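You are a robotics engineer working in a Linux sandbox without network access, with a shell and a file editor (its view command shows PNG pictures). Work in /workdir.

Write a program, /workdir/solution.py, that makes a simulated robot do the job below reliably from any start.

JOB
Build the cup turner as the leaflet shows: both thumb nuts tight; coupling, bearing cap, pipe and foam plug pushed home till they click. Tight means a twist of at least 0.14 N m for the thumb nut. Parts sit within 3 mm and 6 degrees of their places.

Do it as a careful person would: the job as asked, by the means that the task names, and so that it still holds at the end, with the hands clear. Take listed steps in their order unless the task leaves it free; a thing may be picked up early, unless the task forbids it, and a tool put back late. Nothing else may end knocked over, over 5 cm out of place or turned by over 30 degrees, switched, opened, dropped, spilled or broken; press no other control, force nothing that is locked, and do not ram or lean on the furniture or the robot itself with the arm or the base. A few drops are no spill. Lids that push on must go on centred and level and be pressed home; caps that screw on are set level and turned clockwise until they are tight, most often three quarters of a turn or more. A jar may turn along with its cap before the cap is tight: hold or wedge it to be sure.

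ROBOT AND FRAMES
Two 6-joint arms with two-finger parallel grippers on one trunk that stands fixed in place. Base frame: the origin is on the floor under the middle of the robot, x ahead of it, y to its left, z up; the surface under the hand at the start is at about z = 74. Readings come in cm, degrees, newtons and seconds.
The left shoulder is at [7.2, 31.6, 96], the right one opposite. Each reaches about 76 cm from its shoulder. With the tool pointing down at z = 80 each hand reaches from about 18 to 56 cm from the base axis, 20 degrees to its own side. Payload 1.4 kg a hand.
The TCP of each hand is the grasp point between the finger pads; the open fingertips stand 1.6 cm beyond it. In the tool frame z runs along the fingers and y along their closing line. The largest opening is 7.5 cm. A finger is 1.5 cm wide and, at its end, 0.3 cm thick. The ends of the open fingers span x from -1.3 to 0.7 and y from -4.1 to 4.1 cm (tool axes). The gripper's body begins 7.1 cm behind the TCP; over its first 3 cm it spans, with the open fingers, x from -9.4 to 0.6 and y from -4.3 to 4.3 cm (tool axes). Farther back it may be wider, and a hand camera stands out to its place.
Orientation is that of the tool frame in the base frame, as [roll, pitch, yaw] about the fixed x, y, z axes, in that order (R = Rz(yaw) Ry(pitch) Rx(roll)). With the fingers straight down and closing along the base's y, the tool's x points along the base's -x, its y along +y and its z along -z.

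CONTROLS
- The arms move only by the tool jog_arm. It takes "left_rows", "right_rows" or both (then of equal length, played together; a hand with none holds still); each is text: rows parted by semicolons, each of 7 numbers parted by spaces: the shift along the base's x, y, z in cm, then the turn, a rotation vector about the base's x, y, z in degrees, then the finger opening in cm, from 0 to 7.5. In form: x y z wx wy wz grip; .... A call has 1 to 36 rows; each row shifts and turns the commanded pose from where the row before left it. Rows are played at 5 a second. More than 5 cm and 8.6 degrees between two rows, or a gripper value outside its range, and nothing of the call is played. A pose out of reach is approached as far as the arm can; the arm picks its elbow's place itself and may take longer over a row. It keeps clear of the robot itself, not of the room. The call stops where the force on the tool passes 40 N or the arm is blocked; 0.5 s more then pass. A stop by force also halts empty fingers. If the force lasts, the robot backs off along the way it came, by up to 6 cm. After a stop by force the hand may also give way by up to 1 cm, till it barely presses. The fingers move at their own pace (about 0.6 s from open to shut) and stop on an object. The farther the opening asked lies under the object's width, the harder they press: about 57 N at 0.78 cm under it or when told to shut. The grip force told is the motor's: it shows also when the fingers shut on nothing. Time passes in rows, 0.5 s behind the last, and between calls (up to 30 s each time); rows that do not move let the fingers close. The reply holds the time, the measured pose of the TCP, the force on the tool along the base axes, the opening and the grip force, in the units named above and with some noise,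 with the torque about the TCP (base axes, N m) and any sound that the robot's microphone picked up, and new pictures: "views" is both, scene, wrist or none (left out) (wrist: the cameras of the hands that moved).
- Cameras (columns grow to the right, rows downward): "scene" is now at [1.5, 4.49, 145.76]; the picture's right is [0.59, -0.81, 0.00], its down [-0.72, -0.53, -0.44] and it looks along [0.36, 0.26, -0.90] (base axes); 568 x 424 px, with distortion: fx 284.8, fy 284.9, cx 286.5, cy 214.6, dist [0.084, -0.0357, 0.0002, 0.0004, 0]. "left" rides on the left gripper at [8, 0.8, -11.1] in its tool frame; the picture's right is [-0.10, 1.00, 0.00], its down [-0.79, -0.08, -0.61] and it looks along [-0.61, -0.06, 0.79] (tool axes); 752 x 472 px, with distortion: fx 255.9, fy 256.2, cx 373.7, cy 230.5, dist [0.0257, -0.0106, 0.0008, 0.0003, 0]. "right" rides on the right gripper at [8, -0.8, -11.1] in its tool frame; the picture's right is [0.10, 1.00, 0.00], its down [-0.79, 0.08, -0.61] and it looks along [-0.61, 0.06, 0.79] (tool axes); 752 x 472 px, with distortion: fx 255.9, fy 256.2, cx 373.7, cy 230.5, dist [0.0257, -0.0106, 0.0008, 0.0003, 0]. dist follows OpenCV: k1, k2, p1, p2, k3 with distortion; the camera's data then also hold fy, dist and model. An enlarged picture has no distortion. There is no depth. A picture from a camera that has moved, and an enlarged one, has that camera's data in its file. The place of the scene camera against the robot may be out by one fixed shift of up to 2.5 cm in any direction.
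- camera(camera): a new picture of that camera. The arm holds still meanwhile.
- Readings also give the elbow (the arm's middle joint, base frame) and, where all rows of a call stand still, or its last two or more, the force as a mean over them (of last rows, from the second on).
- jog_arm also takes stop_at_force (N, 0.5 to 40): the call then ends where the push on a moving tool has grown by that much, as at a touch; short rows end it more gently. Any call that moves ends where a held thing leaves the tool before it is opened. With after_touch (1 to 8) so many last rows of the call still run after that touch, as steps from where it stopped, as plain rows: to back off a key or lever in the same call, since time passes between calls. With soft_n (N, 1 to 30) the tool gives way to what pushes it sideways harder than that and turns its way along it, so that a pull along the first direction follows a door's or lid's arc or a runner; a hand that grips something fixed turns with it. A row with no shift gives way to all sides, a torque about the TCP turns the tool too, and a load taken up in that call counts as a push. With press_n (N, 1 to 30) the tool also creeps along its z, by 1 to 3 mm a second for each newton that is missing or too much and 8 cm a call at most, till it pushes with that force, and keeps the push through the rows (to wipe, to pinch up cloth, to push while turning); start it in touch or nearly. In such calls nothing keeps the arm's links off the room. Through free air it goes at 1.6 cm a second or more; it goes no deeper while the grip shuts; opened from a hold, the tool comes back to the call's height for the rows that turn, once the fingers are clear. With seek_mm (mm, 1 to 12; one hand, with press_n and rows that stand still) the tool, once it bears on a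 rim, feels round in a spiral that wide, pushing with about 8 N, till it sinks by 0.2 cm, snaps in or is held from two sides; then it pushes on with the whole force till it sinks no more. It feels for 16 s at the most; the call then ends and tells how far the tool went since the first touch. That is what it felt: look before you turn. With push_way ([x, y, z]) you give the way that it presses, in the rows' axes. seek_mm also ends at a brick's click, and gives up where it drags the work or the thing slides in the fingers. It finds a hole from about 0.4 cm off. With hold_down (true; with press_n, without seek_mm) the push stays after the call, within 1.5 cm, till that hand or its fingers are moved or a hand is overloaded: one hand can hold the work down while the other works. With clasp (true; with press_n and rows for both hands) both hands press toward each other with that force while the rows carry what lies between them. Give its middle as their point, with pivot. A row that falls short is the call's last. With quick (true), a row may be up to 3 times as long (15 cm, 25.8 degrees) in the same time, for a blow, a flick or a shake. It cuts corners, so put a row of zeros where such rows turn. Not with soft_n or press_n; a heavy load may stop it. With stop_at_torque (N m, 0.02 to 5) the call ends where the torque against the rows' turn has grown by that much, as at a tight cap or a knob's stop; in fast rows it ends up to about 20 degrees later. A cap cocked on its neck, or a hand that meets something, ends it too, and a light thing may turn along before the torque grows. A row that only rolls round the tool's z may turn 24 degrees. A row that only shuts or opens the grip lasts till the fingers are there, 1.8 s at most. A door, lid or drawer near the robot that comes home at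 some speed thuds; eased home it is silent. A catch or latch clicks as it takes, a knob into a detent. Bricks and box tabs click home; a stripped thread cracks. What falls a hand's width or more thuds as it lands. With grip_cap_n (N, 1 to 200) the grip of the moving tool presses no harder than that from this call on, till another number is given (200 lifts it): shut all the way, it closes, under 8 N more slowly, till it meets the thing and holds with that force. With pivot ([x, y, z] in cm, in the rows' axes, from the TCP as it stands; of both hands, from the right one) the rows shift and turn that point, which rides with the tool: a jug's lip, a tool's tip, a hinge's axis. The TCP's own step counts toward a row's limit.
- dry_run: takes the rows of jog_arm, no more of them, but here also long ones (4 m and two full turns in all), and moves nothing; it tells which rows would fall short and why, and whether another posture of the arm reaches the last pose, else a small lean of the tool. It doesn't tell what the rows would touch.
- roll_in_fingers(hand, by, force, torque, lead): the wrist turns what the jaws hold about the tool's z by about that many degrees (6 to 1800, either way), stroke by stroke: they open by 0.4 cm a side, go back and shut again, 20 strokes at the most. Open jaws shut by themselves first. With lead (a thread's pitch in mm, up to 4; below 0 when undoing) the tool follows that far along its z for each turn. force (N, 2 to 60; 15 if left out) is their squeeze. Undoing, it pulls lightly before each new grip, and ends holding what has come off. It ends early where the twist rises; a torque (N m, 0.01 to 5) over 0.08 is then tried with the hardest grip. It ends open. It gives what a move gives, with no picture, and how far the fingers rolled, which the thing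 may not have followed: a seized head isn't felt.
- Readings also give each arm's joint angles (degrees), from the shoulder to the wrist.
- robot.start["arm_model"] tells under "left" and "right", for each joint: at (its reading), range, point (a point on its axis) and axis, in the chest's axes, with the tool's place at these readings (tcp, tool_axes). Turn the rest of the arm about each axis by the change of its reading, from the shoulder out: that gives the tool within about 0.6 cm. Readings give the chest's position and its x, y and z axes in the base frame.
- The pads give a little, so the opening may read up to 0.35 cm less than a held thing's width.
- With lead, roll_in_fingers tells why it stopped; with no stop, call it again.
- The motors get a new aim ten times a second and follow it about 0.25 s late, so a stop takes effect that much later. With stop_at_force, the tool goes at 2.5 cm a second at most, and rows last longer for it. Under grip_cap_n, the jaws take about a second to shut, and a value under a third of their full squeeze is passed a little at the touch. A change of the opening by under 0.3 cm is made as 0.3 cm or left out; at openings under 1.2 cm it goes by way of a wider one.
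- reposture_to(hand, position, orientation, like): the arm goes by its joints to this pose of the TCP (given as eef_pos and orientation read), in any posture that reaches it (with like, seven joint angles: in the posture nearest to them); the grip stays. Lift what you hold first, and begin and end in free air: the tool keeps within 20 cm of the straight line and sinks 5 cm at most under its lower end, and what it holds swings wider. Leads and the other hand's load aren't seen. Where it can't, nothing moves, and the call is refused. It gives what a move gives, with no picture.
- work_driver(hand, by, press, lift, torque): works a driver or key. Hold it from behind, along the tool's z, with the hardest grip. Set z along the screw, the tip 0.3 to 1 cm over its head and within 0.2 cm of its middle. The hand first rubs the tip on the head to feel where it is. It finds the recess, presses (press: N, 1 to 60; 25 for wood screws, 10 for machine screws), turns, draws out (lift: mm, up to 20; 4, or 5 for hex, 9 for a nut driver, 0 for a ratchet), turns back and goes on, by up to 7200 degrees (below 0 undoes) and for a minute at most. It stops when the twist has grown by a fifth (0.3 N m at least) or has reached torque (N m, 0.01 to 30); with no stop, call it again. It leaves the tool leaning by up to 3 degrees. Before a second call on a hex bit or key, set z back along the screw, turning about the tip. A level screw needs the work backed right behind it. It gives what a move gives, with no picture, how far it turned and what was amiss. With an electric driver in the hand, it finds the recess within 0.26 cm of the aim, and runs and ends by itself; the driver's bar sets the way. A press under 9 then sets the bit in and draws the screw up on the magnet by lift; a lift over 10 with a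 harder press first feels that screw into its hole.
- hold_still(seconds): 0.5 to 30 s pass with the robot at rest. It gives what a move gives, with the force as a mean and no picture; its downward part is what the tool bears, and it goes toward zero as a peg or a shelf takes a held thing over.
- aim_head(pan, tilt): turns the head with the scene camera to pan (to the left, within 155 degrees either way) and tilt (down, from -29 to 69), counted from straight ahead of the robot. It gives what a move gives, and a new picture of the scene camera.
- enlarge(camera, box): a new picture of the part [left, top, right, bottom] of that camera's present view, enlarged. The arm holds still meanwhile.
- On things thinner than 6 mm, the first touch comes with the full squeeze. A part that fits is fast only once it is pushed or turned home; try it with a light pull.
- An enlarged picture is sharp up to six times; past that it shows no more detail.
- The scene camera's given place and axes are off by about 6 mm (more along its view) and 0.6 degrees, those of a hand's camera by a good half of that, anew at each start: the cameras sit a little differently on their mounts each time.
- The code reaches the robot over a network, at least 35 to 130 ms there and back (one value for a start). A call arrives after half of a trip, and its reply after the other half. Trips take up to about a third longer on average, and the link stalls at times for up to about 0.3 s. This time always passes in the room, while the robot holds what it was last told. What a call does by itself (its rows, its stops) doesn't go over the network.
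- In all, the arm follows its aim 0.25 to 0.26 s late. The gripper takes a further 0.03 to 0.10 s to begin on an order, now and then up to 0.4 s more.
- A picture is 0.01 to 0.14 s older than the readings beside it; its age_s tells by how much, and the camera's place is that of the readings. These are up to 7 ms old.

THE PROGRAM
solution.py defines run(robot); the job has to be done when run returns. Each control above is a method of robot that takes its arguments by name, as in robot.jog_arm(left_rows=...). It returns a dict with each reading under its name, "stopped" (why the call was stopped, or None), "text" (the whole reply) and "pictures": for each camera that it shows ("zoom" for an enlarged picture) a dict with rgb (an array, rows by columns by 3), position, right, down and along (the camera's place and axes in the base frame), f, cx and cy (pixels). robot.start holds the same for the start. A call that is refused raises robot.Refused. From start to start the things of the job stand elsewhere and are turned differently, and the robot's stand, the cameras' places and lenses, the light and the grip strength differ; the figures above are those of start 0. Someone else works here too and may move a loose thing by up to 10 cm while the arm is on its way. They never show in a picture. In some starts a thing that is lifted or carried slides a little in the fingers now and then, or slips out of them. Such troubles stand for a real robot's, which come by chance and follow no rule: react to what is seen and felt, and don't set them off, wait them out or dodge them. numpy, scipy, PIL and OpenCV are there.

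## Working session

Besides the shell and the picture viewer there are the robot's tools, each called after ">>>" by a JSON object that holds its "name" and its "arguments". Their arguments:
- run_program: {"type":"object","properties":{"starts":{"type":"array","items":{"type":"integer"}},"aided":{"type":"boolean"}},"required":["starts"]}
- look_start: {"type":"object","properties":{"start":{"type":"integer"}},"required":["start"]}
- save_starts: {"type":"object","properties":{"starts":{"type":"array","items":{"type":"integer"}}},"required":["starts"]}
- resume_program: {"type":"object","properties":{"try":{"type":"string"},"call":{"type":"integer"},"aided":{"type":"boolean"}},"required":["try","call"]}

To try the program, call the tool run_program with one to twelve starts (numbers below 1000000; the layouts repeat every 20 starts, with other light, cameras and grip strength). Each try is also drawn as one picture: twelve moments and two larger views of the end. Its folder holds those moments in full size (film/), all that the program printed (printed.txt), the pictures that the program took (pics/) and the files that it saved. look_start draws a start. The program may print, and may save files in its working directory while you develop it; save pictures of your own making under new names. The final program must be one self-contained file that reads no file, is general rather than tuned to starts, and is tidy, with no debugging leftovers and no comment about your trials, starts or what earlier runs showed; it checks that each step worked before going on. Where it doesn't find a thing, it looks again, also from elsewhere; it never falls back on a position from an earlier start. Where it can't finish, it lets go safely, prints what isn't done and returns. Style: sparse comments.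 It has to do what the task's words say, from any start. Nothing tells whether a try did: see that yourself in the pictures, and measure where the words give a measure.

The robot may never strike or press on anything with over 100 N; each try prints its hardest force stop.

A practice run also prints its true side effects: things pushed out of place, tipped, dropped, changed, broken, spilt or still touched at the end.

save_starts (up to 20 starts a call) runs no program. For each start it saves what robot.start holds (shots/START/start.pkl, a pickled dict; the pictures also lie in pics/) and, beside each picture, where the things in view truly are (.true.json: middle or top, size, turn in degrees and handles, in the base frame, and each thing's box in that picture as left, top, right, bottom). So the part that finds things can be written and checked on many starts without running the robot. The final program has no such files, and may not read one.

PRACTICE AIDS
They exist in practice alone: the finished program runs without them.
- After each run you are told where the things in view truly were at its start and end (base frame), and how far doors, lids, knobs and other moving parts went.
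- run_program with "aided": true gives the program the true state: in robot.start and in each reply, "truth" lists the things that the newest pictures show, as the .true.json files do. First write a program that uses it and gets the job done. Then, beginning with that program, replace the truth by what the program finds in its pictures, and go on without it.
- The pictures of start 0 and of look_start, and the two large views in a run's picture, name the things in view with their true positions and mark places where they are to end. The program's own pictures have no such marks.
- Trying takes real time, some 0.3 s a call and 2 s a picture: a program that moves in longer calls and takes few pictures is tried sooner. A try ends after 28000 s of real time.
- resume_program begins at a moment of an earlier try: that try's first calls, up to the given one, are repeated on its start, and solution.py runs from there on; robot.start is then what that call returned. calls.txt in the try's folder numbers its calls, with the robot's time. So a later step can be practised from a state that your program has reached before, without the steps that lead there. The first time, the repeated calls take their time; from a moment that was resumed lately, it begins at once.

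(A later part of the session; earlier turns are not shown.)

>>> {"name": "run_program", "arguments": {"starts": [112,113,114,115,116,117,118,119,120,121,122,123]}}

```text
start 112: the program ran to its end; ended at 2251 s after 918 calls; force stops 0; side effects: none; picture: runs/069_start112/film.png
truly, at the start (base frame, cm): turner base middle [39.3, 20.3, 75.0], turned -86.0 degrees; motor upright middle [43.3, 59.0, 81.0], turned -91.0 degrees; pipe upright middle [43.3, 52.0, 80.0], turned -91.0 degrees; drip tray middle [27.9, -8.2, 76.7], turned 92.0 degrees; geared motor middle [43.2, 43.9, 79.0], turned 95.0 degrees; clamp bar middle [34.8, 58.2, 76.4], turned 178.0 degrees; bearing bush middle [40.5, -19.7, 77.6], turned -97.0 degrees; thumb nut middle [35.6, 49.0, 76.4], turned -164.0 degrees; thumb nut middle [26.4, 35.7, 74.6], turned -133.0 degrees; shaft coupling middle [40.9, -12.7, 77.1], turned 87.0 degrees; bearing cap middle [21.3, 52.6, 74.6], turned 0.0 degrees; banded pipe middle [49.0, -11.6, 76.8], turned -97.0 degrees; green foam plug middle [41.4, -4.5, 78.6], turned -93.0 degrees; pipe parts board middle [39.5, -11.1, 75.0], turned -93.0 degrees; motor parts board middle [37.2, 51.1, 75.4], turned -91.0 degrees; purple t-shirt middle [40.1, -49.0, 76.8], its own corners (two of the hem, then the upper outer ends) [[38.3, -55.3, 74.2], [47.0, -52.4, 74.2], [49.7, -49.4, 74.1], [31.9, -53.4, 74.1]], the middle of its top edge [42.2, -39.0, 74.2], 20% lying open
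truly, at the end (base frame, cm): turner base middle [39.4, 20.4, 75.0], turned -86.0 degrees; motor upright middle [38.6, 31.8, 81.4], turned -86.0 degrees; pipe upright middle [39.3, 20.9, 80.3], turned -86.0 degrees; drip tray middle [40.0, 11.9, 76.6], turned 94.0 degrees; geared motor middle [38.6, 31.0, 83.6], turned 93.0 degrees; clamp bar middle [38.6, 31.8, 86.6], turned 94.0 degrees; bearing bush middle [39.3, 20.9, 83.6], turned -177.0 degrees; thumb nut middle [34.9, 31.4, 87.8], turned 15.0 degrees; thumb nut middle [42.3, 32.0, 87.8], turned 123.0 degrees; shaft coupling middle [38.8, 28.4, 83.5], turned 4.0 degrees; bearing cap middle [39.3, 20.9, 85.8], turned 94.0 degrees; banded pipe middle [39.5, 18.4, 83.5], turned 5.0 degrees; green foam plug middle [40.0, 9.6, 83.4], turned -177.0 degrees; motor parts board middle [37.2, 51.1, 75.4], turned -91.0 degrees; purple t-shirt middle [40.1, -49.0, 76.8], its own corners (two of the hem, then the upper outer ends) [[38.3, -55.3, 74.2], [47.0, -52.4, 74.2], [49.7, -49.4, 74.1], [31.9, -53.4, 74.1]], the middle of its top edge [42.2, -39.0, 74.2], 20% lying open
t=2240 done: 12 troubles: ['346:the left arm was stopped', '568:the bearing cap does not click', '705:no grip is found for the bearing cap']
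done 2665s real, cpu 426

start 113: the program ran to its end; ended at 1887 s after 772 calls; force stops 0; side effects: none; picture: runs/069_start113/film.png
truly, at the start (base frame, cm): turner base middle [46.4, 19.3, 75.0], turned -63.0 degrees; motor upright middle [51.9, 59.8, 81.0], turned -95.0 degrees; pipe upright middle [51.3, 52.9, 80.0], turned -95.0 degrees; drip tray middle [32.3, 1.3, 76.5], turned -112.0 degrees; geared motor middle [50.6, 44.8, 79.0], turned 89.0 degrees; clamp bar middle [38.9, 50.7, 76.4], turned -102.0 degrees; bearing bush middle [44.0, -20.1, 77.6], turned -104.0 degrees; thumb nut middle [33.9, 57.3, 76.4], turned 6.0 degrees; thumb nut middle [36.8, 34.6, 74.6], turned -63.0 degrees; shaft coupling middle [44.0, -13.1, 77.1], turned 90.0 degrees; bearing cap middle [58.7, 55.6, 76.4], turned 17.0 degrees; banded pipe middle [52.0, -11.6, 76.8], turned -104.0 degrees; green foam plug middle [44.0, -4.9, 78.6], turned -90.0 degrees; motor parts board middle [45.2, 52.4, 75.4], turned -95.0 degrees; purple t-shirt middle [50.1, -49.0, 76.8], its own corners (two of the hem, then the upper outer ends) [[48.3, -55.3, 74.2], [57.0, -52.4, 74.2], [59.7, -49.4, 74.1], [41.9, -53.4, 74.1]], the middle of its top edge [52.2, -39.0, 74.2], 20% lying open
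truly, at the end (base frame, cm): turner base middle [46.6, 18.6, 75.0], turned -89.0 degrees; motor upright middle [46.6, 30.2, 81.3], turned -89.0 degrees; pipe upright middle [46.6, 19.1, 80.4], turned -89.0 degrees; drip tray middle [46.8, 10.2, 76.6], turned -89.0 degrees; geared motor middle [46.6, 29.4, 83.6], turned 119.0 degrees; clamp bar middle [46.5, 30.2, 86.6], turned -90.0 degrees; bearing bush middle [46.6, 19.0, 83.6], turned 1.0 degrees; thumb nut middle [42.9, 30.1, 87.8], turned 97.0 degrees; thumb nut middle [50.3, 30.2, 87.8], turned 174.0 degrees; shaft coupling middle [46.6, 26.8, 83.6], turned 159.0 degrees; bearing cap middle [46.6, 19.1, 85.8], turned 90.0 degrees; banded pipe middle [46.6, 16.8, 83.5], turned 1.0 degrees; green foam plug middle [46.7, 8.0, 83.4], turned 8.0 degrees
t=1876 done: 12 troubles: ['566:the bearing cap does not click']
done 2219s real, cpu 299

start 114: the program ran to its end; ended at 2445 s after 1075 calls; force stops 0; side effects: none; picture: runs/069_start114/film.png
truly, at the start (base frame, cm): turner base middle [36.7, 29.5, 75.0], turned 96.0 degrees; motor upright middle [44.2, 69.1, 81.0], turned -85.0 degrees; pipe upright middle [44.8, 62.1, 80.0], turned -85.0 degrees; drip tray middle [30.6, -3.3, 76.7], turned 80.0 degrees; geared motor middle [45.5, 54.0, 79.0], turned 98.0 degrees; clamp bar middle [25.3, 71.3, 76.4], turned 121.0 degrees; bearing bush middle [39.9, -9.3, 77.6], turned 138.0 degrees; thumb nut middle [35.0, 58.7, 76.4], turned -47.0 degrees; thumb nut middle [32.9, 48.1, 76.4], turned -136.0 degrees; shaft coupling middle [39.9, -2.3, 77.1], turned 90.0 degrees; bearing cap middle [29.2, 59.2, 76.4], turned -90.0 degrees; banded pipe middle [47.9, -0.9, 76.8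], turned 138.0 degrees; green foam plug middle [40.0, 5.9, 78.6], turned -91.0 degrees; pipe parts board middle [38.4, -0.8, 75.0], turned -91.0 degrees; motor parts board middle [38.9, 60.6, 75.4], turned -85.0 degrees; purple t-shirt middle [45.1, -39.0, 76.8], its own corners (two of the hem, then the upper outer ends) [[43.3, -45.3, 74.2], [52.0, -42.4, 74.2], [54.7, -39.4, 74.1], [36.9, -43.4, 74.1]], the middle of its top edge [47.2, -29.0, 74.2], 20% lying open
truly, at the end (base frame, cm): turner base middle [35.4, 28.9, 75.0], turned -90.0 degrees; motor upright middle [35.5, 40.4, 81.3], turned -90.0 degrees; pipe upright middle [35.4, 29.4, 80.3], turned -90.0 degrees; drip tray middle [35.4, 20.4, 76.8], turned 88.0 degrees; geared motor middle [35.5, 39.7, 83.6], turned 113.0 degrees; clamp bar middle [35.5, 40.5, 86.6], turned 89.0 degrees; bearing bush middle [35.3, 29.5, 83.6], turned 180.0 degrees; thumb nut middle [39.2, 40.4, 87.8], turned -62.0 degrees; thumb nut middle [31.8, 40.4, 87.8], turned 108.0 degrees; shaft coupling middle [35.4, 37.1, 83.6], turned 108.0 degrees; bearing cap middle [57.3, -17.0, 74.7], turned 30.0 degrees; banded pipe middle [47.9, -0.9, 76.8], turned -172.0 degrees; green foam plug middle [40.0, 5.9, 78.6], turned -91.0 degrees; motor parts board middle [38.9, 60.6, 75.4], turned -85.0 degrees
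GAVE UP no grip is found for the bearing cap
t=2423 done: 9 troubles: ['133:the fingers missed the drip tray', '564:the bearing cap does not click', '671:no grip is found for the bearing cap', '768:no grip is found for the bearing cap', '869:no grip is found for the bearing cap', '970:no grip is found for the bearing cap', '1063:no grip is found for the bearing cap']
done 2824s real, cpu 565

start 115: the program ran to its end; ended at 2729 s after 1105 calls; force stops 0; side effects: none; picture: runs/069_start115/film.png
truly, at the start (base frame, cm): turner base middle [41.5, 16.9, 75.0], turned 13.0 degrees; motor upright middle [47.7, 54.3, 81.0], turned -84.0 degrees; pipe upright middle [48.4, 47.3, 80.0], turned -84.0 degrees; drip tray middle [34.7, -7.7, 76.7], turned 75.0 degrees; geared motor middle [49.3, 39.2, 79.0], turned 101.0 degrees; clamp bar middle [34.0, 51.0, 76.4], turned -99.0 degrees; bearing bush middle [45.5, -20.4, 77.6], turned -115.0 degrees; thumb nut middle [39.8, 36.9, 76.4], turned 133.0 degrees; thumb nut middle [34.6, 31.8, 75.1], turned -173.0 degrees; shaft coupling middle [45.8, -13.4, 77.1], turned 88.0 degrees; bearing cap middle [30.8, 41.4, 76.4], turned -124.0 degrees; banded pipe middle [53.8, -12.2, 76.8], turned -115.0 degrees; green foam plug middle [46.1, -5.2, 78.6], turned -92.0 degrees; pipe parts board middle [44.3, -11.8, 75.0], turned -92.0 degrees; motor parts board middle [42.6, 45.7, 75.4], turned -84.0 degrees; purple t-shirt middle [45.1, -49.0, 76.8], its own corners (two of the hem, then the upper outer ends) [[43.3, -55.3, 74.2], [52.0, -52.4, 74.2], [54.7, -49.4, 74.1], [36.9, -53.4, 74.1]], the middle of its top edge [47.2, -39.0, 74.2], 20% lying open
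truly, at the end (base frame, cm): turner base middle [44.1, 16.3, 75.0], turned -90.0 degrees; motor upright middle [44.0, 27.8, 81.3], turned -90.0 degrees; pipe upright middle [44.1, 16.9, 80.4], turned -90.0 degrees; drip tray middle [44.2, 7.9, 76.6], turned 91.0 degrees; geared motor middle [44.0, 27.1, 83.6], turned 16.0 degrees; clamp bar middle [44.1, 27.8, 86.6], turned -89.0 degrees; bearing bush middle [44.1, 16.9, 83.6], turned 0.0 degrees; thumb nut middle [47.7, 27.9, 87.9], turned 64.0 degrees; thumb nut middle [40.3, 27.8, 87.8], turned -68.0 degrees; shaft coupling middle [44.0, 24.5, 83.6], turned 13.0 degrees; bearing cap middle [44.1, 16.9, 85.8], turned 90.0 degrees; banded pipe middle [44.1, 14.5, 83.5], turned 2.0 degrees; green foam plug middle [44.1, 5.7, 83.5], turned 179.0 degrees
t=2721 done: 12 troubles: ['223:the pipe upright does not go in', '805:the bearing cap does not click']
done 3082s real, cpu 411

start 116: the program ran to its end; ended at 1790 s after 717 calls; force stops 0; side effects: none; picture: runs/069_start116/film.png
truly, at the start (base frame, cm): turner base middle [41.1, 10.3, 75.0], turned -93.0 degrees; motor upright middle [45.1, 50.3, 81.0], turned -90.0 degrees; pipe upright middle [45.1, 43.3, 80.0], turned -90.0 degrees; drip tray middle [28.7, -14.2, 76.7], turned -90.0 degrees; geared motor middle [45.1, 35.2, 79.0], turned 94.0 degrees; clamp bar middle [25.2, 52.2, 76.4], turned -166.0 degrees; bearing bush middle [40.1, -29.5, 77.6], turned -103.0 degrees; thumb nut middle [31.9, 46.5, 76.4], turned -49.0 degrees; thumb nut middle [28.8, 26.8, 74.6], turned -138.0 degrees; shaft coupling middle [39.4, -22.5, 77.1], turned 96.0 degrees; bearing cap middle [36.5, 50.4, 76.4], turned 55.0 degrees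; banded pipe middle [47.2, -20.2, 76.8], turned -103.0 degrees; green foam plug middle [38.5, -14.3, 78.6], turned -84.0 degrees; motor parts board middle [39.1, 42.3, 75.4], turned -90.0 degrees; pipe parts board middle [37.7, -21.2, 75.0], turned -84.0 degrees; purple t-shirt middle [40.1, -59.0, 76.8], its own corners (two of the hem, then the upper outer ends) [[38.3, -65.3, 74.2], [47.0, -62.4, 74.2], [49.7, -59.4, 74.1], [31.9, -63.4, 74.1]], the middle of its top edge [42.2, -49.0, 74.2], 20% lying open
truly, at the end (base frame, cm): turner base middle [41.1, 10.3, 75.0], turned -93.0 degrees; motor upright middle [41.8, 21.8, 81.3], turned -93.0 degrees; pipe upright middle [41.2, 10.8, 80.3], turned -93.0 degrees; drip tray middle [40.7, 1.8, 76.6], turned -93.0 degrees; geared motor middle [41.8, 21.0, 83.6], turned 130.0 degrees; clamp bar middle [41.9, 21.9, 86.6], turned 86.0 degrees; bearing bush middle [41.2, 10.8, 83.6], turned -2.0 degrees; thumb nut middle [38.1, 22.1, 87.8], turned -8.0 degrees; thumb nut middle [45.5, 21.6, 87.8], turned 87.0 degrees; shaft coupling middle [41.6, 18.4, 83.6], turned -2.0 degrees; bearing cap middle [41.2, 10.8, 85.8], turned 86.0 degrees; banded pipe middle [41.0, 8.4, 83.5], turned 20.0 degrees; green foam plug middle [40.5, -0.4, 83.4], turned 22.0 degrees; purple t-shirt middle [40.1, -59.0, 76.8], its own corners (two of the hem, then the upper outer ends) [[38.3, -65.3, 74.2], [47.0, -62.4, 74.2], [49.7, -59.4, 74.1], [31.9, -63.4, 74.1]], the middle of its top edge [42.2, -49.0, 74.2], 20% lying open
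t=1778 done: 12 troubles: ['474:a pose is out of reach']
done 2220s real, cpu 251

start 117: the program ran to its end; ended at 1728 s after 726 calls; force stops 0; side effects: none; picture: runs/069_start117/film.png
truly, at the start (base frame, cm): turner base middle [32.9, 29.3, 75.0], turned 87.0 degrees; motor upright middle [44.3, 68.8, 81.0], turned -82.0 degrees; pipe upright middle [45.3, 61.8, 80.0], turned -82.0 degrees; drip tray middle [26.7, 5.3, 76.7], turned 82.0 degrees; geared motor middle [46.4, 53.8, 79.0], turned 105.0 degrees; clamp bar middle [39.8, 65.0, 76.4], turned -82.0 degrees; bearing bush middle [40.4, -8.8, 77.6], turned -90.0 degrees; thumb nut middle [22.7, 56.0, 74.6], turned -8.0 degrees; thumb nut middle [44.1, 46.6, 74.6], turned 135.0 degrees; shaft coupling middle [40.1, -1.8, 77.1], turned 93.0 degrees; banded pipe middle [48.0, 0.1, 76.8], turned -90.0 degrees; green foam plug middle [39.6, 6.3, 78.6], turned -87.0 degrees; pipe parts board middle [38.5, -0.4, 75.0], turned -87.0 degrees; motor parts board middle [39.5, 60.0, 75.4], turned -82.0 degrees
truly, at the end (base frame, cm): turner base middle [34.3, 28.8, 75.0], turned -89.0 degrees; motor upright middle [34.2, 40.3, 81.3], turned -89.0 degrees; pipe upright middle [34.3, 29.4, 80.4], turned -89.0 degrees; drip tray middle [34.5, 20.3, 76.6], turned 91.0 degrees; geared motor middle [34.2, 39.6, 83.6], turned -76.0 degrees; clamp bar middle [34.2, 40.4, 86.6], turned -90.0 degrees; bearing bush middle [34.3, 29.4, 83.6], turned 180.0 degrees; thumb nut middle [30.5, 40.3, 87.8], turned -169.0 degrees; thumb nut middle [37.9, 40.4, 87.8], turned 146.0 degrees; shaft coupling middle [34.2, 37.0, 83.6], turned 16.0 degrees; bearing cap middle [34.3, 29.3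, 85.8], turned -89.0 degrees; banded pipe middle [34.4, 27.0, 83.5], turned 2.0 degrees; green foam plug middle [34.5, 18.2, 83.4], turned 8.0 degrees; motor parts board middle [39.5, 60.0, 75.4], turned -82.0 degrees
t=1718 done: 12 troubles: ['651:the pipe does not sit right']
done 2088s real, cpu 232

start 118: the program ran to its end; ended at 1674 s after 692 calls; force stops 0; side effects: none; picture: runs/069_start118/film.png
truly, at the start (base frame, cm): turner base middle [38.7, 23.3, 75.0], turned -95.0 degrees; motor upright middle [40.9, 62.9, 81.0], turned -97.0 degrees; pipe upright middle [40.0, 55.9, 80.0], turned -97.0 degrees; drip tray middle [23.3, 1.2, 76.7], turned 86.0 degrees; geared motor middle [39.0, 47.9, 79.0], turned 87.0 degrees; clamp bar middle [25.5, 66.9, 76.4], turned -39.0 degrees; bearing bush middle [33.0, -14.8, 77.6], turned -110.0 degrees; thumb nut middle [31.5, 56.9, 76.4], turned -139.0 degrees; thumb nut middle [28.3, 42.6, 74.6], turned 22.0 degrees; shaft coupling middle [33.2, -7.8, 77.1], turned 88.0 degrees; bearing cap middle [22.1, 54.6, 76.4], turned -90.0 degrees; banded pipe middle [41.2, -6.5, 76.8], turned -110.0 degrees; green foam plug middle [33.4, 0.4, 78.6], turned -92.0 degrees; pipe parts board middle [31.7, -6.2, 75.0], turned -92.0 degrees; motor parts board middle [34.0, 55.7, 75.4], turned -97.0 degrees; purple t-shirt middle [35.1, -44.0, 76.8], its own corners (two of the hem, then the upper outer ends) [[33.3, -50.3, 74.2], [42.0, -47.4, 74.2], [44.7, -44.4, 74.1], [26.9, -48.4, 74.1]], the middle of its top edge [37.2, -34.0, 74.2], 20% lying open
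truly, at the end (base frame, cm): turner base middle [42.3, 23.1, 75.0], turned -95.0 degrees; motor upright middle [43.5, 34.6, 81.3], turned -95.0 degrees; pipe upright middle [42.4, 23.6, 80.3], turned -95.0 degrees; drip tray middle [41.6, 14.7, 76.6], turned 85.0 degrees; geared motor middle [43.4, 33.8, 83.6], turned -65.0 degrees; clamp bar middle [43.4, 34.7, 86.6], turned -95.0 degrees; bearing bush middle [42.4, 23.6, 83.6], turned 37.0 degrees; thumb nut middle [39.8, 35.0, 87.8], turned 164.0 degrees; thumb nut middle [47.1, 34.3, 87.8], turned -116.0 degrees; shaft coupling middle [43.1, 31.3, 83.6], turned 2.0 degrees; bearing cap middle [42.4, 23.6, 85.8], turned -96.0 degrees; banded pipe middle [42.2, 21.3, 83.5], turned -4.0 degrees; green foam plug middle [41.4, 12.5, 83.4], turned 4.0 degrees; purple t-shirt middle [35.1, -44.0, 76.8], its own corners (two of the hem, then the upper outer ends) [[33.3, -50.3, 74.2], [42.0, -47.4, 74.2], [44.7, -44.4, 74.1], [26.9, -48.4, 74.1]], the middle of its top edge [37.2, -34.0, 74.2], 20% lying open; motor parts board middle [33.9, 55.6, 75.4], turned -97.0 degrees
t=1663 done: 12 troubles: None
done 2159s real, cpu 313

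start 119: the program ran to its end; ended at 1487 s after 614 calls; force stops 0; side effects: none; picture: runs/069_start119/film.png
truly, at the start (base frame, cm): turner base middle [35.5, 24.2, 75.0], turned 158.0 degrees; motor upright middle [45.0, 59.3, 81.0], turned -91.0 degrees; pipe upright middle [44.8, 52.3, 80.0], turned -91.0 degrees; drip tray middle [26.2, 5.0, 76.7], turned 164.0 degrees; geared motor middle [44.6, 44.2, 79.0], turned 91.0 degrees; clamp bar middle [28.4, 60.2, 76.4], turned 6.0 degrees; bearing bush middle [34.0, -16.3, 77.6], turned -108.0 degrees; thumb nut middle [33.6, 47.8, 76.4], turned -83.0 degrees; thumb nut middle [26.0, 40.3, 76.4], turned -6.0 degrees; shaft coupling middle [34.8, -9.3, 77.1], turned 84.0 degrees; bearing cap middle [31.1, 52.1, 76.4], turned 77.0 degrees; banded pipe middle [42.9, -8.7, 76.8], turned -108.0 degrees; green foam plug middle [35.7, -1.2, 78.6], turned -96.0 degrees; pipe parts board middle [33.5, -7.7, 75.0], turned -96.0 degrees; motor parts board middle [38.8, 51.5, 75.4], turned -91.0 degrees; purple t-shirt middle [40.1, -49.0, 76.8], its own corners (two of the hem, then the upper outer ends) [[38.3, -55.3, 74.2], [47.0, -52.4, 74.2], [49.7, -49.4, 74.1], [31.9, -53.4, 74.1]], the middle of its top edge [42.2, -39.0, 74.2], 20% lying open
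truly, at the end (base frame, cm): turner base middle [41.2, 22.2, 75.0], turned -89.0 degrees; motor upright middle [41.1, 33.6, 81.3], turned -90.0 degrees; pipe upright middle [41.2, 22.6, 80.3], turned -89.0 degrees; drip tray middle [41.3, 13.6, 76.6], turned 91.0 degrees; geared motor middle [41.1, 32.9, 83.6], turned 115.0 degrees; clamp bar middle [41.1, 33.7, 86.6], turned -91.0 degrees; bearing bush middle [41.2, 22.6, 83.6], turned -179.0 degrees; thumb nut middle [44.8, 33.7, 87.8], turned -135.0 degrees; thumb nut middle [37.4, 33.6, 87.8], turned -141.0 degrees; shaft coupling middle [41.1, 30.3, 83.5], turned 15.0 degrees; bearing cap middle [41.3, 20.3, 76.8], turned 91.0 degrees; banded pipe middle [42.9, -8.7, 76.8], turned 174.0 degrees; green foam plug middle [35.7, -1.2, 78.6], turned -97.0 degrees; motor parts board middle [38.8, 51.5, 75.4], turned -92.0 degrees; purple t-shirt middle [40.1, -49.0, 76.8], its own corners (two of the hem, then the upper outer ends) [[38.3, -55.3, 74.2], [47.0, -52.4, 74.2], [49.7, -49.4, 74.1], [31.9, -53.4, 74.1]], the middle of its top edge [42.2, -39.0, 74.2], 20% lying open
GAVE UP no grip is found for the bearing cap
t=1479 done: 9 troubles: ['490:the fingers missed the bearing cap', '576:the bearing cap is not where it was', '587:no grip is found for the bearing cap', '595:no grip is found for the bearing cap', '603:no grip is found for the bearing cap', '611:no grip is found for the bearing cap']
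done 1916s real, cpu 302

start 120: the program ran to its end; ended at 1702 s after 704 calls; force stops 0; side effects: none; picture: runs/069_start120/film.png
truly, at the start (base frame, cm): turner base middle [32.5, 30.0, 75.0], turned -90.0 degrees; motor upright middle [37.2, 70.3, 81.0], turned -89.0 degrees; pipe upright middle [37.4, 63.3, 80.0], turned -89.0 degrees; drip tray middle [19.7, 11.2, 76.7], turned 67.0 degrees; geared motor middle [37.6, 55.2, 79.0], turned 97.0 degrees; clamp bar middle [45.1, 72.1, 76.4], turned -4.0 degrees; bearing bush middle [31.6, -8.9, 77.6], turned -95.0 degrees; thumb nut middle [31.1, 59.6, 76.4], turned 131.0 degrees; thumb nut middle [29.8, 47.2, 74.6], turned 6.0 degrees; shaft coupling middle [31.8, -1.8, 77.1], turned 89.0 degrees; bearing cap middle [19.9, 66.8, 76.4], turned 180.0 degrees; banded pipe middle [39.8, -0.5, 76.8], turned -95.0 degrees; green foam plug middle [31.9, 6.4, 78.6], turned -91.0 degrees; pipe parts board middle [30.3, -0.3, 75.0], turned -91.0 degrees; motor parts board middle [31.4, 62.2, 75.4], turned -89.0 degrees
truly, at the end (base frame, cm): turner base middle [32.5, 30.2, 75.0], turned -90.0 degrees; motor upright middle [32.6, 41.7, 81.4], turned -90.0 degrees; pipe upright middle [32.5, 30.6, 80.4], turned -90.0 degrees; drip tray middle [32.5, 21.7, 76.6], turned -91.0 degrees; geared motor middle [32.6, 41.0, 83.6], turned -90.0 degrees; clamp bar middle [32.5, 41.9, 86.6], turned -91.0 degrees; bearing bush middle [32.5, 30.6, 83.6], turned 179.0 degrees; thumb nut middle [28.9, 41.8, 87.8], turned -65.0 degrees; thumb nut middle [36.3, 41.8, 87.8], turned -125.0 degrees; shaft coupling middle [32.5, 38.4, 83.6], turned 37.0 degrees; bearing cap middle [32.5,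 30.6, 85.8], turned 90.0 degrees; banded pipe middle [32.5, 28.4, 83.5], turned 0.0 degrees; green foam plug middle [32.5, 19.6, 83.4], turned 169.0 degrees; motor parts board middle [31.4, 62.2, 75.4], turned -89.0 degrees; purple t-shirt middle [35.1, -39.0, 76.8], its own corners (two of the hem, then the upper outer ends) [[33.3, -45.3, 74.2], [42.0, -42.4, 74.2], [44.7, -39.4, 74.1], [26.9, -43.4, 74.1]], the middle of its top edge [37.2, -29.0, 74.2], 20% lying open
t=1695 done: 12 troubles: ['514:the bearing cap does not click']
done 2016s real, cpu 260

start 121: the program ran to its end; ended at 1857 s after 804 calls; force stops 0; side effects: none; picture: runs/069_start121/film.png
truly, at the start (base frame, cm): turner base middle [35.1, 9.2, 75.0], turned 97.0 degrees; motor upright middle [36.1, 50.1, 81.0], turned -95.0 degrees; pipe upright middle [35.5, 43.1, 80.0], turned -95.0 degrees; drip tray middle [24.1, -20.1, 76.7], turned 77.0 degrees; geared motor middle [34.8, 35.0, 79.0], turned 88.0 degrees; clamp bar middle [24.3, 54.6, 76.4], turned -114.0 degrees; bearing bush middle [35.0, -30.5, 77.6], turned -128.0 degrees; thumb nut middle [19.4, 37.3, 76.4], turned -43.0 degrees; thumb nut middle [34.9, 27.5, 74.6], turned 82.0 degrees; shaft coupling middle [34.3, -23.5, 77.1], turned 96.0 degrees; bearing cap middle [20.8, 45.5, 76.4], turned 82.0 degrees; banded pipe middle [42.2, -21.2, 76.8], turned -128.0 degrees; green foam plug middle [33.6, -15.3, 78.6], turned -85.0 degrees; motor parts board middle [29.4, 42.6, 75.4], turned -95.0 degrees; pipe parts board middle [32.7, -22.1, 75.0], turned -85.0 degrees; purple t-shirt middle [35.1, -59.0, 76.8], its own corners (two of the hem, then the upper outer ends) [[33.3, -65.3, 74.2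], [42.0, -62.4, 74.2], [44.7, -59.4, 74.1], [26.9, -63.4, 74.1]], the middle of its top edge [37.2, -49.0, 74.2], 20% lying open
truly, at the end (base frame, cm): turner base middle [38.2, 8.8, 75.0], turned -90.0 degrees; motor upright middle [38.2, 20.2, 81.3], turned -90.0 degrees; pipe upright middle [38.1, 9.3, 80.3], turned -90.0 degrees; drip tray middle [38.2, 0.2, 76.6], turned 90.0 degrees; geared motor middle [38.2, 19.4, 83.6], turned 91.0 degrees; clamp bar middle [38.3, 20.3, 86.6], turned -91.0 degrees; bearing bush middle [38.1, 9.4, 83.6], turned 0.0 degrees; thumb nut middle [34.5, 20.2, 87.8], turned -39.0 degrees; thumb nut middle [41.9, 20.2, 87.8], turned 51.0 degrees; shaft coupling middle [38.2, 16.8, 83.6], turned 21.0 degrees; bearing cap middle [38.1, 9.3, 85.8], turned -90.0 degrees; banded pipe middle [38.1, 6.8, 83.5], turned 71.0 degrees; green foam plug middle [38.0, -2.0, 83.4], turned 1.0 degrees; motor parts board middle [29.4, 42.7, 75.4], turned -95.0 degrees; purple t-shirt middle [35.1, -59.0, 76.8], its own corners (two of the hem, then the upper outer ends) [[33.3, -65.3, 74.2], [42.0, -62.4, 74.2], [44.7, -59.4, 74.1], [26.9, -63.4, 74.1]], the middle of its top edge [37.2, -49.0, 74.2], 20% lying open
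t=1846 done: 12 troubles: ['42:the left arm was stopped', '579:the bearing cap does not click']
done 2206s real, cpu 284

start 122: the program ran to its end; ended at 2363 s after 951 calls; force stops 0; side effects: none; picture: runs/069_start122/film.png
truly, at the start (base frame, cm): turner base middle [50.9, 10.7, 75.0], turned -85.0 degrees; motor upright middle [53.5, 49.1, 81.0], turned -102.0 degrees; pipe upright middle [52.0, 42.2, 80.0], turned -102.0 degrees; drip tray middle [35.8, -23.2, 76.7], turned 95.0 degrees; geared motor middle [50.3, 34.3, 79.0], turned 83.0 degrees; clamp bar middle [36.4, 50.3, 76.4], turned 9.0 degrees; bearing bush middle [46.3, -28.2, 77.6], turned 134.0 degrees; thumb nut middle [45.2, 40.5, 76.4], turned -12.0 degrees; thumb nut middle [37.3, 31.2, 75.0], turned -158.0 degrees; shaft coupling middle [45.8, -21.2, 77.1], turned 94.0 degrees; bearing cap middle [40.8, 38.0, 76.4], turned -12.0 degrees; banded pipe middle [53.7, -19.1, 76.8], turned 134.0 degrees; green foam plug middle [45.2, -13.0, 78.6], turned -86.0 degrees; pipe parts board middle [44.2, -19.8, 75.0], turned -86.0 degrees; motor parts board middle [45.9, 42.5, 75.4], turned -102.0 degrees
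truly, at the end (base frame, cm): turner base middle [37.3, 9.2, 75.0], turned -90.0 degrees; motor upright middle [37.3, 20.6, 81.3], turned -90.0 degrees; pipe upright middle [37.2, 9.7, 80.3], turned -90.0 degrees; drip tray middle [37.3, 0.7, 76.6], turned 90.0 degrees; geared motor middle [37.3, 19.8, 83.6], turned 88.0 degrees; clamp bar middle [37.2, 20.7, 86.6], turned -90.0 degrees; bearing bush middle [37.2, 9.7, 83.6], turned 1.0 degrees; thumb nut middle [33.6, 20.6, 87.8], turned -14.0 degrees; thumb nut middle [41.0, 20.6, 87.8], turned -73.0 degrees; shaft coupling middle [37.2, 17.3, 83.6], turned 17.0 degrees; bearing cap middle [37.2, 9.7, 85.8], turned 90.0 degrees; banded pipe middle [37.2, 7.2, 83.5], turned 121.0 degrees; green foam plug middle [37.2, -1.6, 83.4], turned 107.0 degrees
t=2352 done: 12 troubles: ['28:the base is not where it was', '254:the left arm was stopped', '350:the left hand meets something', '358:the left hand meets something', '749:the bearing cap does not click']
done 2595s real, cpu 331

start 123: the program ran to its end; ended at 2243 s after 925 calls; force stops 0; side effects: none; picture: runs/069_start123/film.png
truly, at the start (base frame, cm): turner base middle [26.4, 19.2, 75.0], turned -88.0 degrees; motor upright middle [34.4, 60.4, 81.0], turned -92.0 degrees; pipe upright middle [34.1, 53.4, 80.0], turned -92.0 degrees; drip tray middle [25.4, -14.6, 76.7], turned 35.0 degrees; geared motor middle [33.9, 45.3, 79.0], turned 92.0 degrees; clamp bar middle [18.5, 62.2, 76.4], turned -124.0 degrees; bearing bush middle [34.8, -20.1, 77.6], turned 141.0 degrees; thumb nut middle [25.7, 50.4, 76.4], turned -107.0 degrees; thumb nut middle [30.0, 37.3, 74.6], turned 172.0 degrees; shaft coupling middle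 [34.5, -13.1, 77.1], turned 92.0 degrees; bearing cap middle [17.3, 51.3, 76.4], turned -174.0 degrees; banded pipe middle [42.5, -11.3, 76.8], turned 141.0 degrees; green foam plug middle [34.2, -4.9, 78.6], turned -88.0 degrees; pipe parts board middle [33.0, -11.7, 75.0], turned -88.0 degrees; motor parts board middle [28.1, 52.6, 75.4], turned -92.0 degrees; purple t-shirt middle [35.1, -49.0, 76.8], its own corners (two of the hem, then the upper outer ends) [[33.3, -55.3, 74.2], [42.0, -52.4, 74.2], [44.7, -49.4, 74.1], [26.9, -53.4, 74.1]], the middle of its top edge [37.2, -39.0, 74.2], 20% lying open
truly, at the end (base frame, cm): turner base middle [39.4, 17.9, 75.0], turned -90.0 degrees; motor upright middle [39.4, 29.4, 81.3], turned -90.0 degrees; pipe upright middle [39.4, 18.4, 80.4], turned -90.0 degrees; drip tray middle [39.5, 9.3, 76.6], turned -90.0 degrees; geared motor middle [39.4, 28.6, 83.6], turned -61.0 degrees; clamp bar middle [39.4, 29.5, 86.6], turned 90.0 degrees; bearing bush middle [39.4, 18.4, 83.6], turned 0.0 degrees; thumb nut middle [35.7, 29.4, 87.8], turned 67.0 degrees; thumb nut middle [43.1, 29.4, 87.8], turned -129.0 degrees; shaft coupling middle [39.4, 26.0, 83.6], turned 17.0 degrees; bearing cap middle [39.4, 18.4, 85.8], turned -90.0 degrees; banded pipe middle [39.4, 16.0, 83.5], turned 1.0 degrees; green foam plug middle [39.4, 7.2, 83.4], turned 177.0 degrees; motor parts board middle [28.1, 52.6, 75.4], turned -92.0 degrees; purple t-shirt middle [35.1, -49.0, 76.8], its own corners (two of the hem, then the upper outer ends) [[33.3, -55.3, 74.2], [42.0, -52.4, 74.2], [44.7, -49.4, 74.1], [26.9, -53.4, 74.1]], the middle of its top edge [37.2, -39.0, 74.2], 20% lying open
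t=2232 done: 12 troubles: ['263:the clamp bar does not go in', '329:the clamp bar does not go in', '715:the bearing cap does not click']
done 2525s real, cpu 346
```

```bash
cd /workdir; cat dev/sec.sh; dev/sec.sh 069_start114 530 790 170 | grep -v route | head -120
```

```text
#!/bin/bash
# usage: sec.sh run from to [width] ; log lines between two call numbers, without picture lines unless P=1
awk -v A=$2 -v B=$3 -v W=${4:-170} -v P=${P:-0} '/^\[[0-9]+ /{ n=substr($1,2)+0; if (n>=A && n<=B && $0 !~ /CHECKPOINT (inspect|holes)|refit|solution.py|\] stroke|\] back|\] tighten/ && (P || $0 !~ / pic[0-9]+ /)) print substr($0,1,W) }' /workdir/runs/$1/log.txt | sed 's/; the commanded pose is now the measured one//; s/  */ /g'
[534 1279s] try 0 [0. 0. 0.] 1.30
[535 1282s] fed 0.00 [ 0.2 -0.2 3.4] [-0.01 -0.05 0. ]
[539 1287s] bearing cap sits [-0.06 0.01 -0.13 -0.21 0.11 0.23]
[539 1287s] touch left 3.45 [ 0.12 -0.02 -0.99] [ 0.03 1. -0.02]
[545 1307s] press 0 -0.11 [ 0.16 -0.04 -0. ] [ 0. -0.1 1. ] None
[546 1308s] press 2 -0.08 [ 0.12 -0. -0. ] [0.2 0.4 0.4] None
[547 1310s] press 4 -0.05 [ 0.09 0.02 -0. ] [0.2 0.2 3. ] None
[548 1312s] press 6 -0.02 [ 0.07 -0.01 -0. ] [ 0. -0.2 5.2] None
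[549 1313s] press 8 0.02 [ 0.05 -0.06 -0. ] [ 0.7 -0.4 7.1] None
[550 1315s] press 10 0.04 [ 0.03 -0.02 -0. ] [0.4 0.6 8.6] None
[551 1316s] press 12 0.05 [ 0.03 -0. -0. ] [-0.9 0.1 10.1] None
[552 1318s] press 14 0.08 [ 0.01 -0.01 0. ] [-0.3 -0.3 13.4] None
[553 1320s] press 16 0.12 [-0.07 0.01 0. ] [-1. 0.1 15.1] None
[554 1321s] press 18 0.13 [-0.04 0.03 0. ] [ 0.4 0. 17.7] None
[555 1323s] press 20 0.16 [-0.1 0.12 0. ] [-1.2 -0.8 18.1] None
[556 1325s] press 22 0.19 [-0.14 0.08 0. ] [-1.7 0.1 20.2] None
[560 1332s] pressed 24 0.19 None False
[564 1337s] cap stands -0.01
[564 1337s] TROUBLE the bearing cap does not click
[566 1344s] ways bearing cap target (6 0) ()
[566 1344s] ways bearing cap outlet (6 0) ((40.61 left True))
[576 1373s] gripped bearing cap 1.20 1.06 [-0.04 -0.11 -0.09 0. 0.13 -0.06]
[577 1375s] lifted [-0.7 -0.4 -1. ] [ 0.03 0.06 1.1 0.08 -0.08 0.13]
[578 1375s] comes along (0.72 0.54)
[579 1378s] ways bearing cap target (1 0) ()
[579 1378s] ways bearing cap outlet (1 0) ((35.65 left True))
[581 1389s] hold [-0.05 -0.01 0.04 -0.03 0.14 -0.07] -0.02
[594 1420s] gripped bearing cap 1.20 1.06 [ 0.12 0.1 0.11 0.08 -0.44 -0.19]
[597 1430s] ways bearing cap target (0 1) ()
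[597 1430s] ways bearing cap outlet (0 1) ((26.45 right False))
[599 1442s] hold [-0. 0.01 -0.03 0.04 0.97 -0.12] 0.00
[605 1451s] ways bearing cap target (0 26) ()
[605 1451s] ways bearing cap outlet (0 26) ((28.53 right False))
[613 1470s] gripped bearing cap 1.20 1.06 [-0.08 -0.08 -0.06 -0.09 0.16 -0.06]
[614 1472s] lifted [ 2.6 1.1 -0.9] [-0.29 -0.06 0.54 -0.28 0.72 -0.01]
[615 1473s] ways bearing cap target (0 1) ()
[615 1473s] ways bearing cap outlet (0 1) ((26.77 right False))
[617 1481s] hold [-0.04 -0. 0.06 -0.08 -0.01 0.02] 0.00
[623 1490s] ways bearing cap target (0 26) ()
[623 1490s] ways bearing cap outlet (0 26) ((28.37 right False))
[633 1515s] gripped bearing cap 1.20 1.06 [-0.18 -0.02 -0.29 0.04 0.26 0.06]
[634 1517s] lifted [-1.7 -0.4 -1.3] [-0.31 -0.11 0.77 -0.01 0.66 -0.12]
[635 1518s] ways bearing cap target (0 1) ()
[635 1518s] ways bearing cap outlet (0 1) ((26.55 right False))
[637 1526s] hold [ 0.25 0. 0.09 -0.3 -0.91 0.08] -0.02
[643 1535s] ways bearing cap target (0 26) ()
[643 1535s] ways bearing cap outlet (0 26) ((28.20 right False))
[651 1555s] gripped bearing cap 1.20 1.06 [ 0.03 -0.07 -0.06 -0.15 -0.02 -0. ]
[652 1557s] lifted [-0.2 -0.1 -0.7] [-0.43 -0.14 0.44 -0.24 1.04 0.02]
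[653 1559s] ways bearing cap target (0 1) ()
[653 1559s] ways bearing cap outlet (0 1) ((26.62 right False))
[655 1566s] hold [-0.1 0.02 0.02 -0.26 -0.72 0. ] 0.00
[661 1575s] ways bearing cap target (0 25) ()
[661 1575s] ways bearing cap outlet (0 25) ((28.27 right False))
[669 1594s] gripped bearing cap 1.20 1.06 [-0.03 -0.03 -0.1 -0.05 0.18 0.02]
[670 1596s] lifted [-0.6 0. -0.8] [-0.35 -0.1 0.93 -0.19 0.58 -0.1 ]
[671 1598s] TROUBLE no grip is found for the bearing cap
[673 1600s] ways bearing cap target (0 1) ()
[673 1600s] ways bearing cap outlet (0 1) ((26.64 right False))
[675 1606s] hold [-0.05 0.01 0.04 -0.39 -0.6 -0.18] 0.00
[681 1616s] ways bearing cap target (0 25) ()
[681 1616s] ways bearing cap outlet (0 25) ((28.39 right False))
[689 1634s] gripped bearing cap 1.20 1.06 [ 0.09 -0.05 -0.01 -0.07 -0.09 -0.03]
[690 1636s] lifted [ 3.1 1.5 -1.4] [-0.19 -0.09 0.67 -0.24 0.45 0. ]
[691 1638s] ways bearing cap target (0 1) ()
[691 1638s] ways bearing cap outlet (0 1) ((26.44 right False))
[693 1644s] hold [-0.07 0.01 0.01 -0.28 -0.52 -0.15] 0.00
[699 1654s] ways bearing cap target (0 26) ()
[699 1654s] ways bearing cap outlet (0 26) ((28.39 right False))
[709 1678s] gripped bearing cap 1.20 1.04 [ 0.01 -0. 0.01 -0.13 -0.08 0.03]
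[710 1680s] lifted [ 0.6 0. -0.1] [-0.09 -0.05 0.68 -0.04 0.33 0.1 ]
[711 1682s] ways bearing cap target (0 1) ()
[711 1682s] ways bearing cap outlet (0 1) ((26.40 right False))
[713 1690s] hold [ 0.04 0.01 0.06 -0.33 -0.68 -0.05] 0.00
[719 1699s] ways bearing cap target (0 25) ()
[719 1699s] ways bearing cap outlet (0 25) ((28.05 right False))
[729 1722s] gripped bearing cap 1.20 1.06 [-0.17 -0.06 -0.18 0.05 0.32 0.01]
[730 1724s] lifted [ 4.3 1.6 -0.9] [-0.19 -0.08 0.65 -0.12 0.5 0.2 ]
[731 1726s] ways bearing cap target (0 1) ()
[731 1726s] ways bearing cap outlet (0 1) ((26.70 right False))
[733 1733s] hold [-0.04 0. 0.05 -0.39 -0.83 -0.27] 0.00
[739 1743s] ways bearing cap target (0 26) ()
[739 1743s] ways bearing cap outlet (0 26) ((27.87 right False))
[748 1763s] gripped bearing cap 1.20 1.06 [ 0.01 -0.07 0.06 -0.1 -0.08 -0.02]
[749 1765s] lifted [-3. -1.1 -1. ] [-0.19 -0.06 0.67 -0.02 0.55 0.19]
[750 1766s] ways bearing cap target (0 1) ()
[750 1766s] ways bearing cap outlet (0 1) ((26.32 right False))
[752 1773s] hold [-0.08 0.01 0.03 -0.3 -0.57 -0.23] 0.00
[758 1782s] ways bearing cap target (0 26) ()
[758 1782s] ways bearing cap outlet (0 26) ((27.89 right False))
[766 1801s] gripped bearing cap 1.20 1.04 [-0.05 0. -0.04 0.25 0.17 0.03]
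[767 1802s] lifted [1.6 1.8 0. ] [ 0.08 -0.01 0.98 -0.01 0.03 -0.01]
[768 1804s] TROUBLE no grip is found for the bearing cap
[770 1806s] ways bearing cap target (0 1) ()
[770 1806s] ways bearing cap outlet (0 1) ((26.17 right False))
[772 1812s] hold [ 0.06 0. 0.05 -0.35 -0.84 -0.04] 0.00
[778 1822s] ways bearing cap target (0 25) ()
[778 1822s] ways bearing cap outlet (0 25) ((28.65 right False))
[788 1846s] gripped bearing cap 1.20 1.06 [ 0.09 -0.09 0.02 0.07 -0.14 -0.3 ]
[789 1847s] lifted [-1.4 -0.6 0.3] [-0.33 -0.07 0.53 0.03 0.89 0.09]
[790 1849s] ways bearing cap target (0 1) ()
[790 1849s] ways bearing cap outlet (0 1) ((26.32 right False))
```

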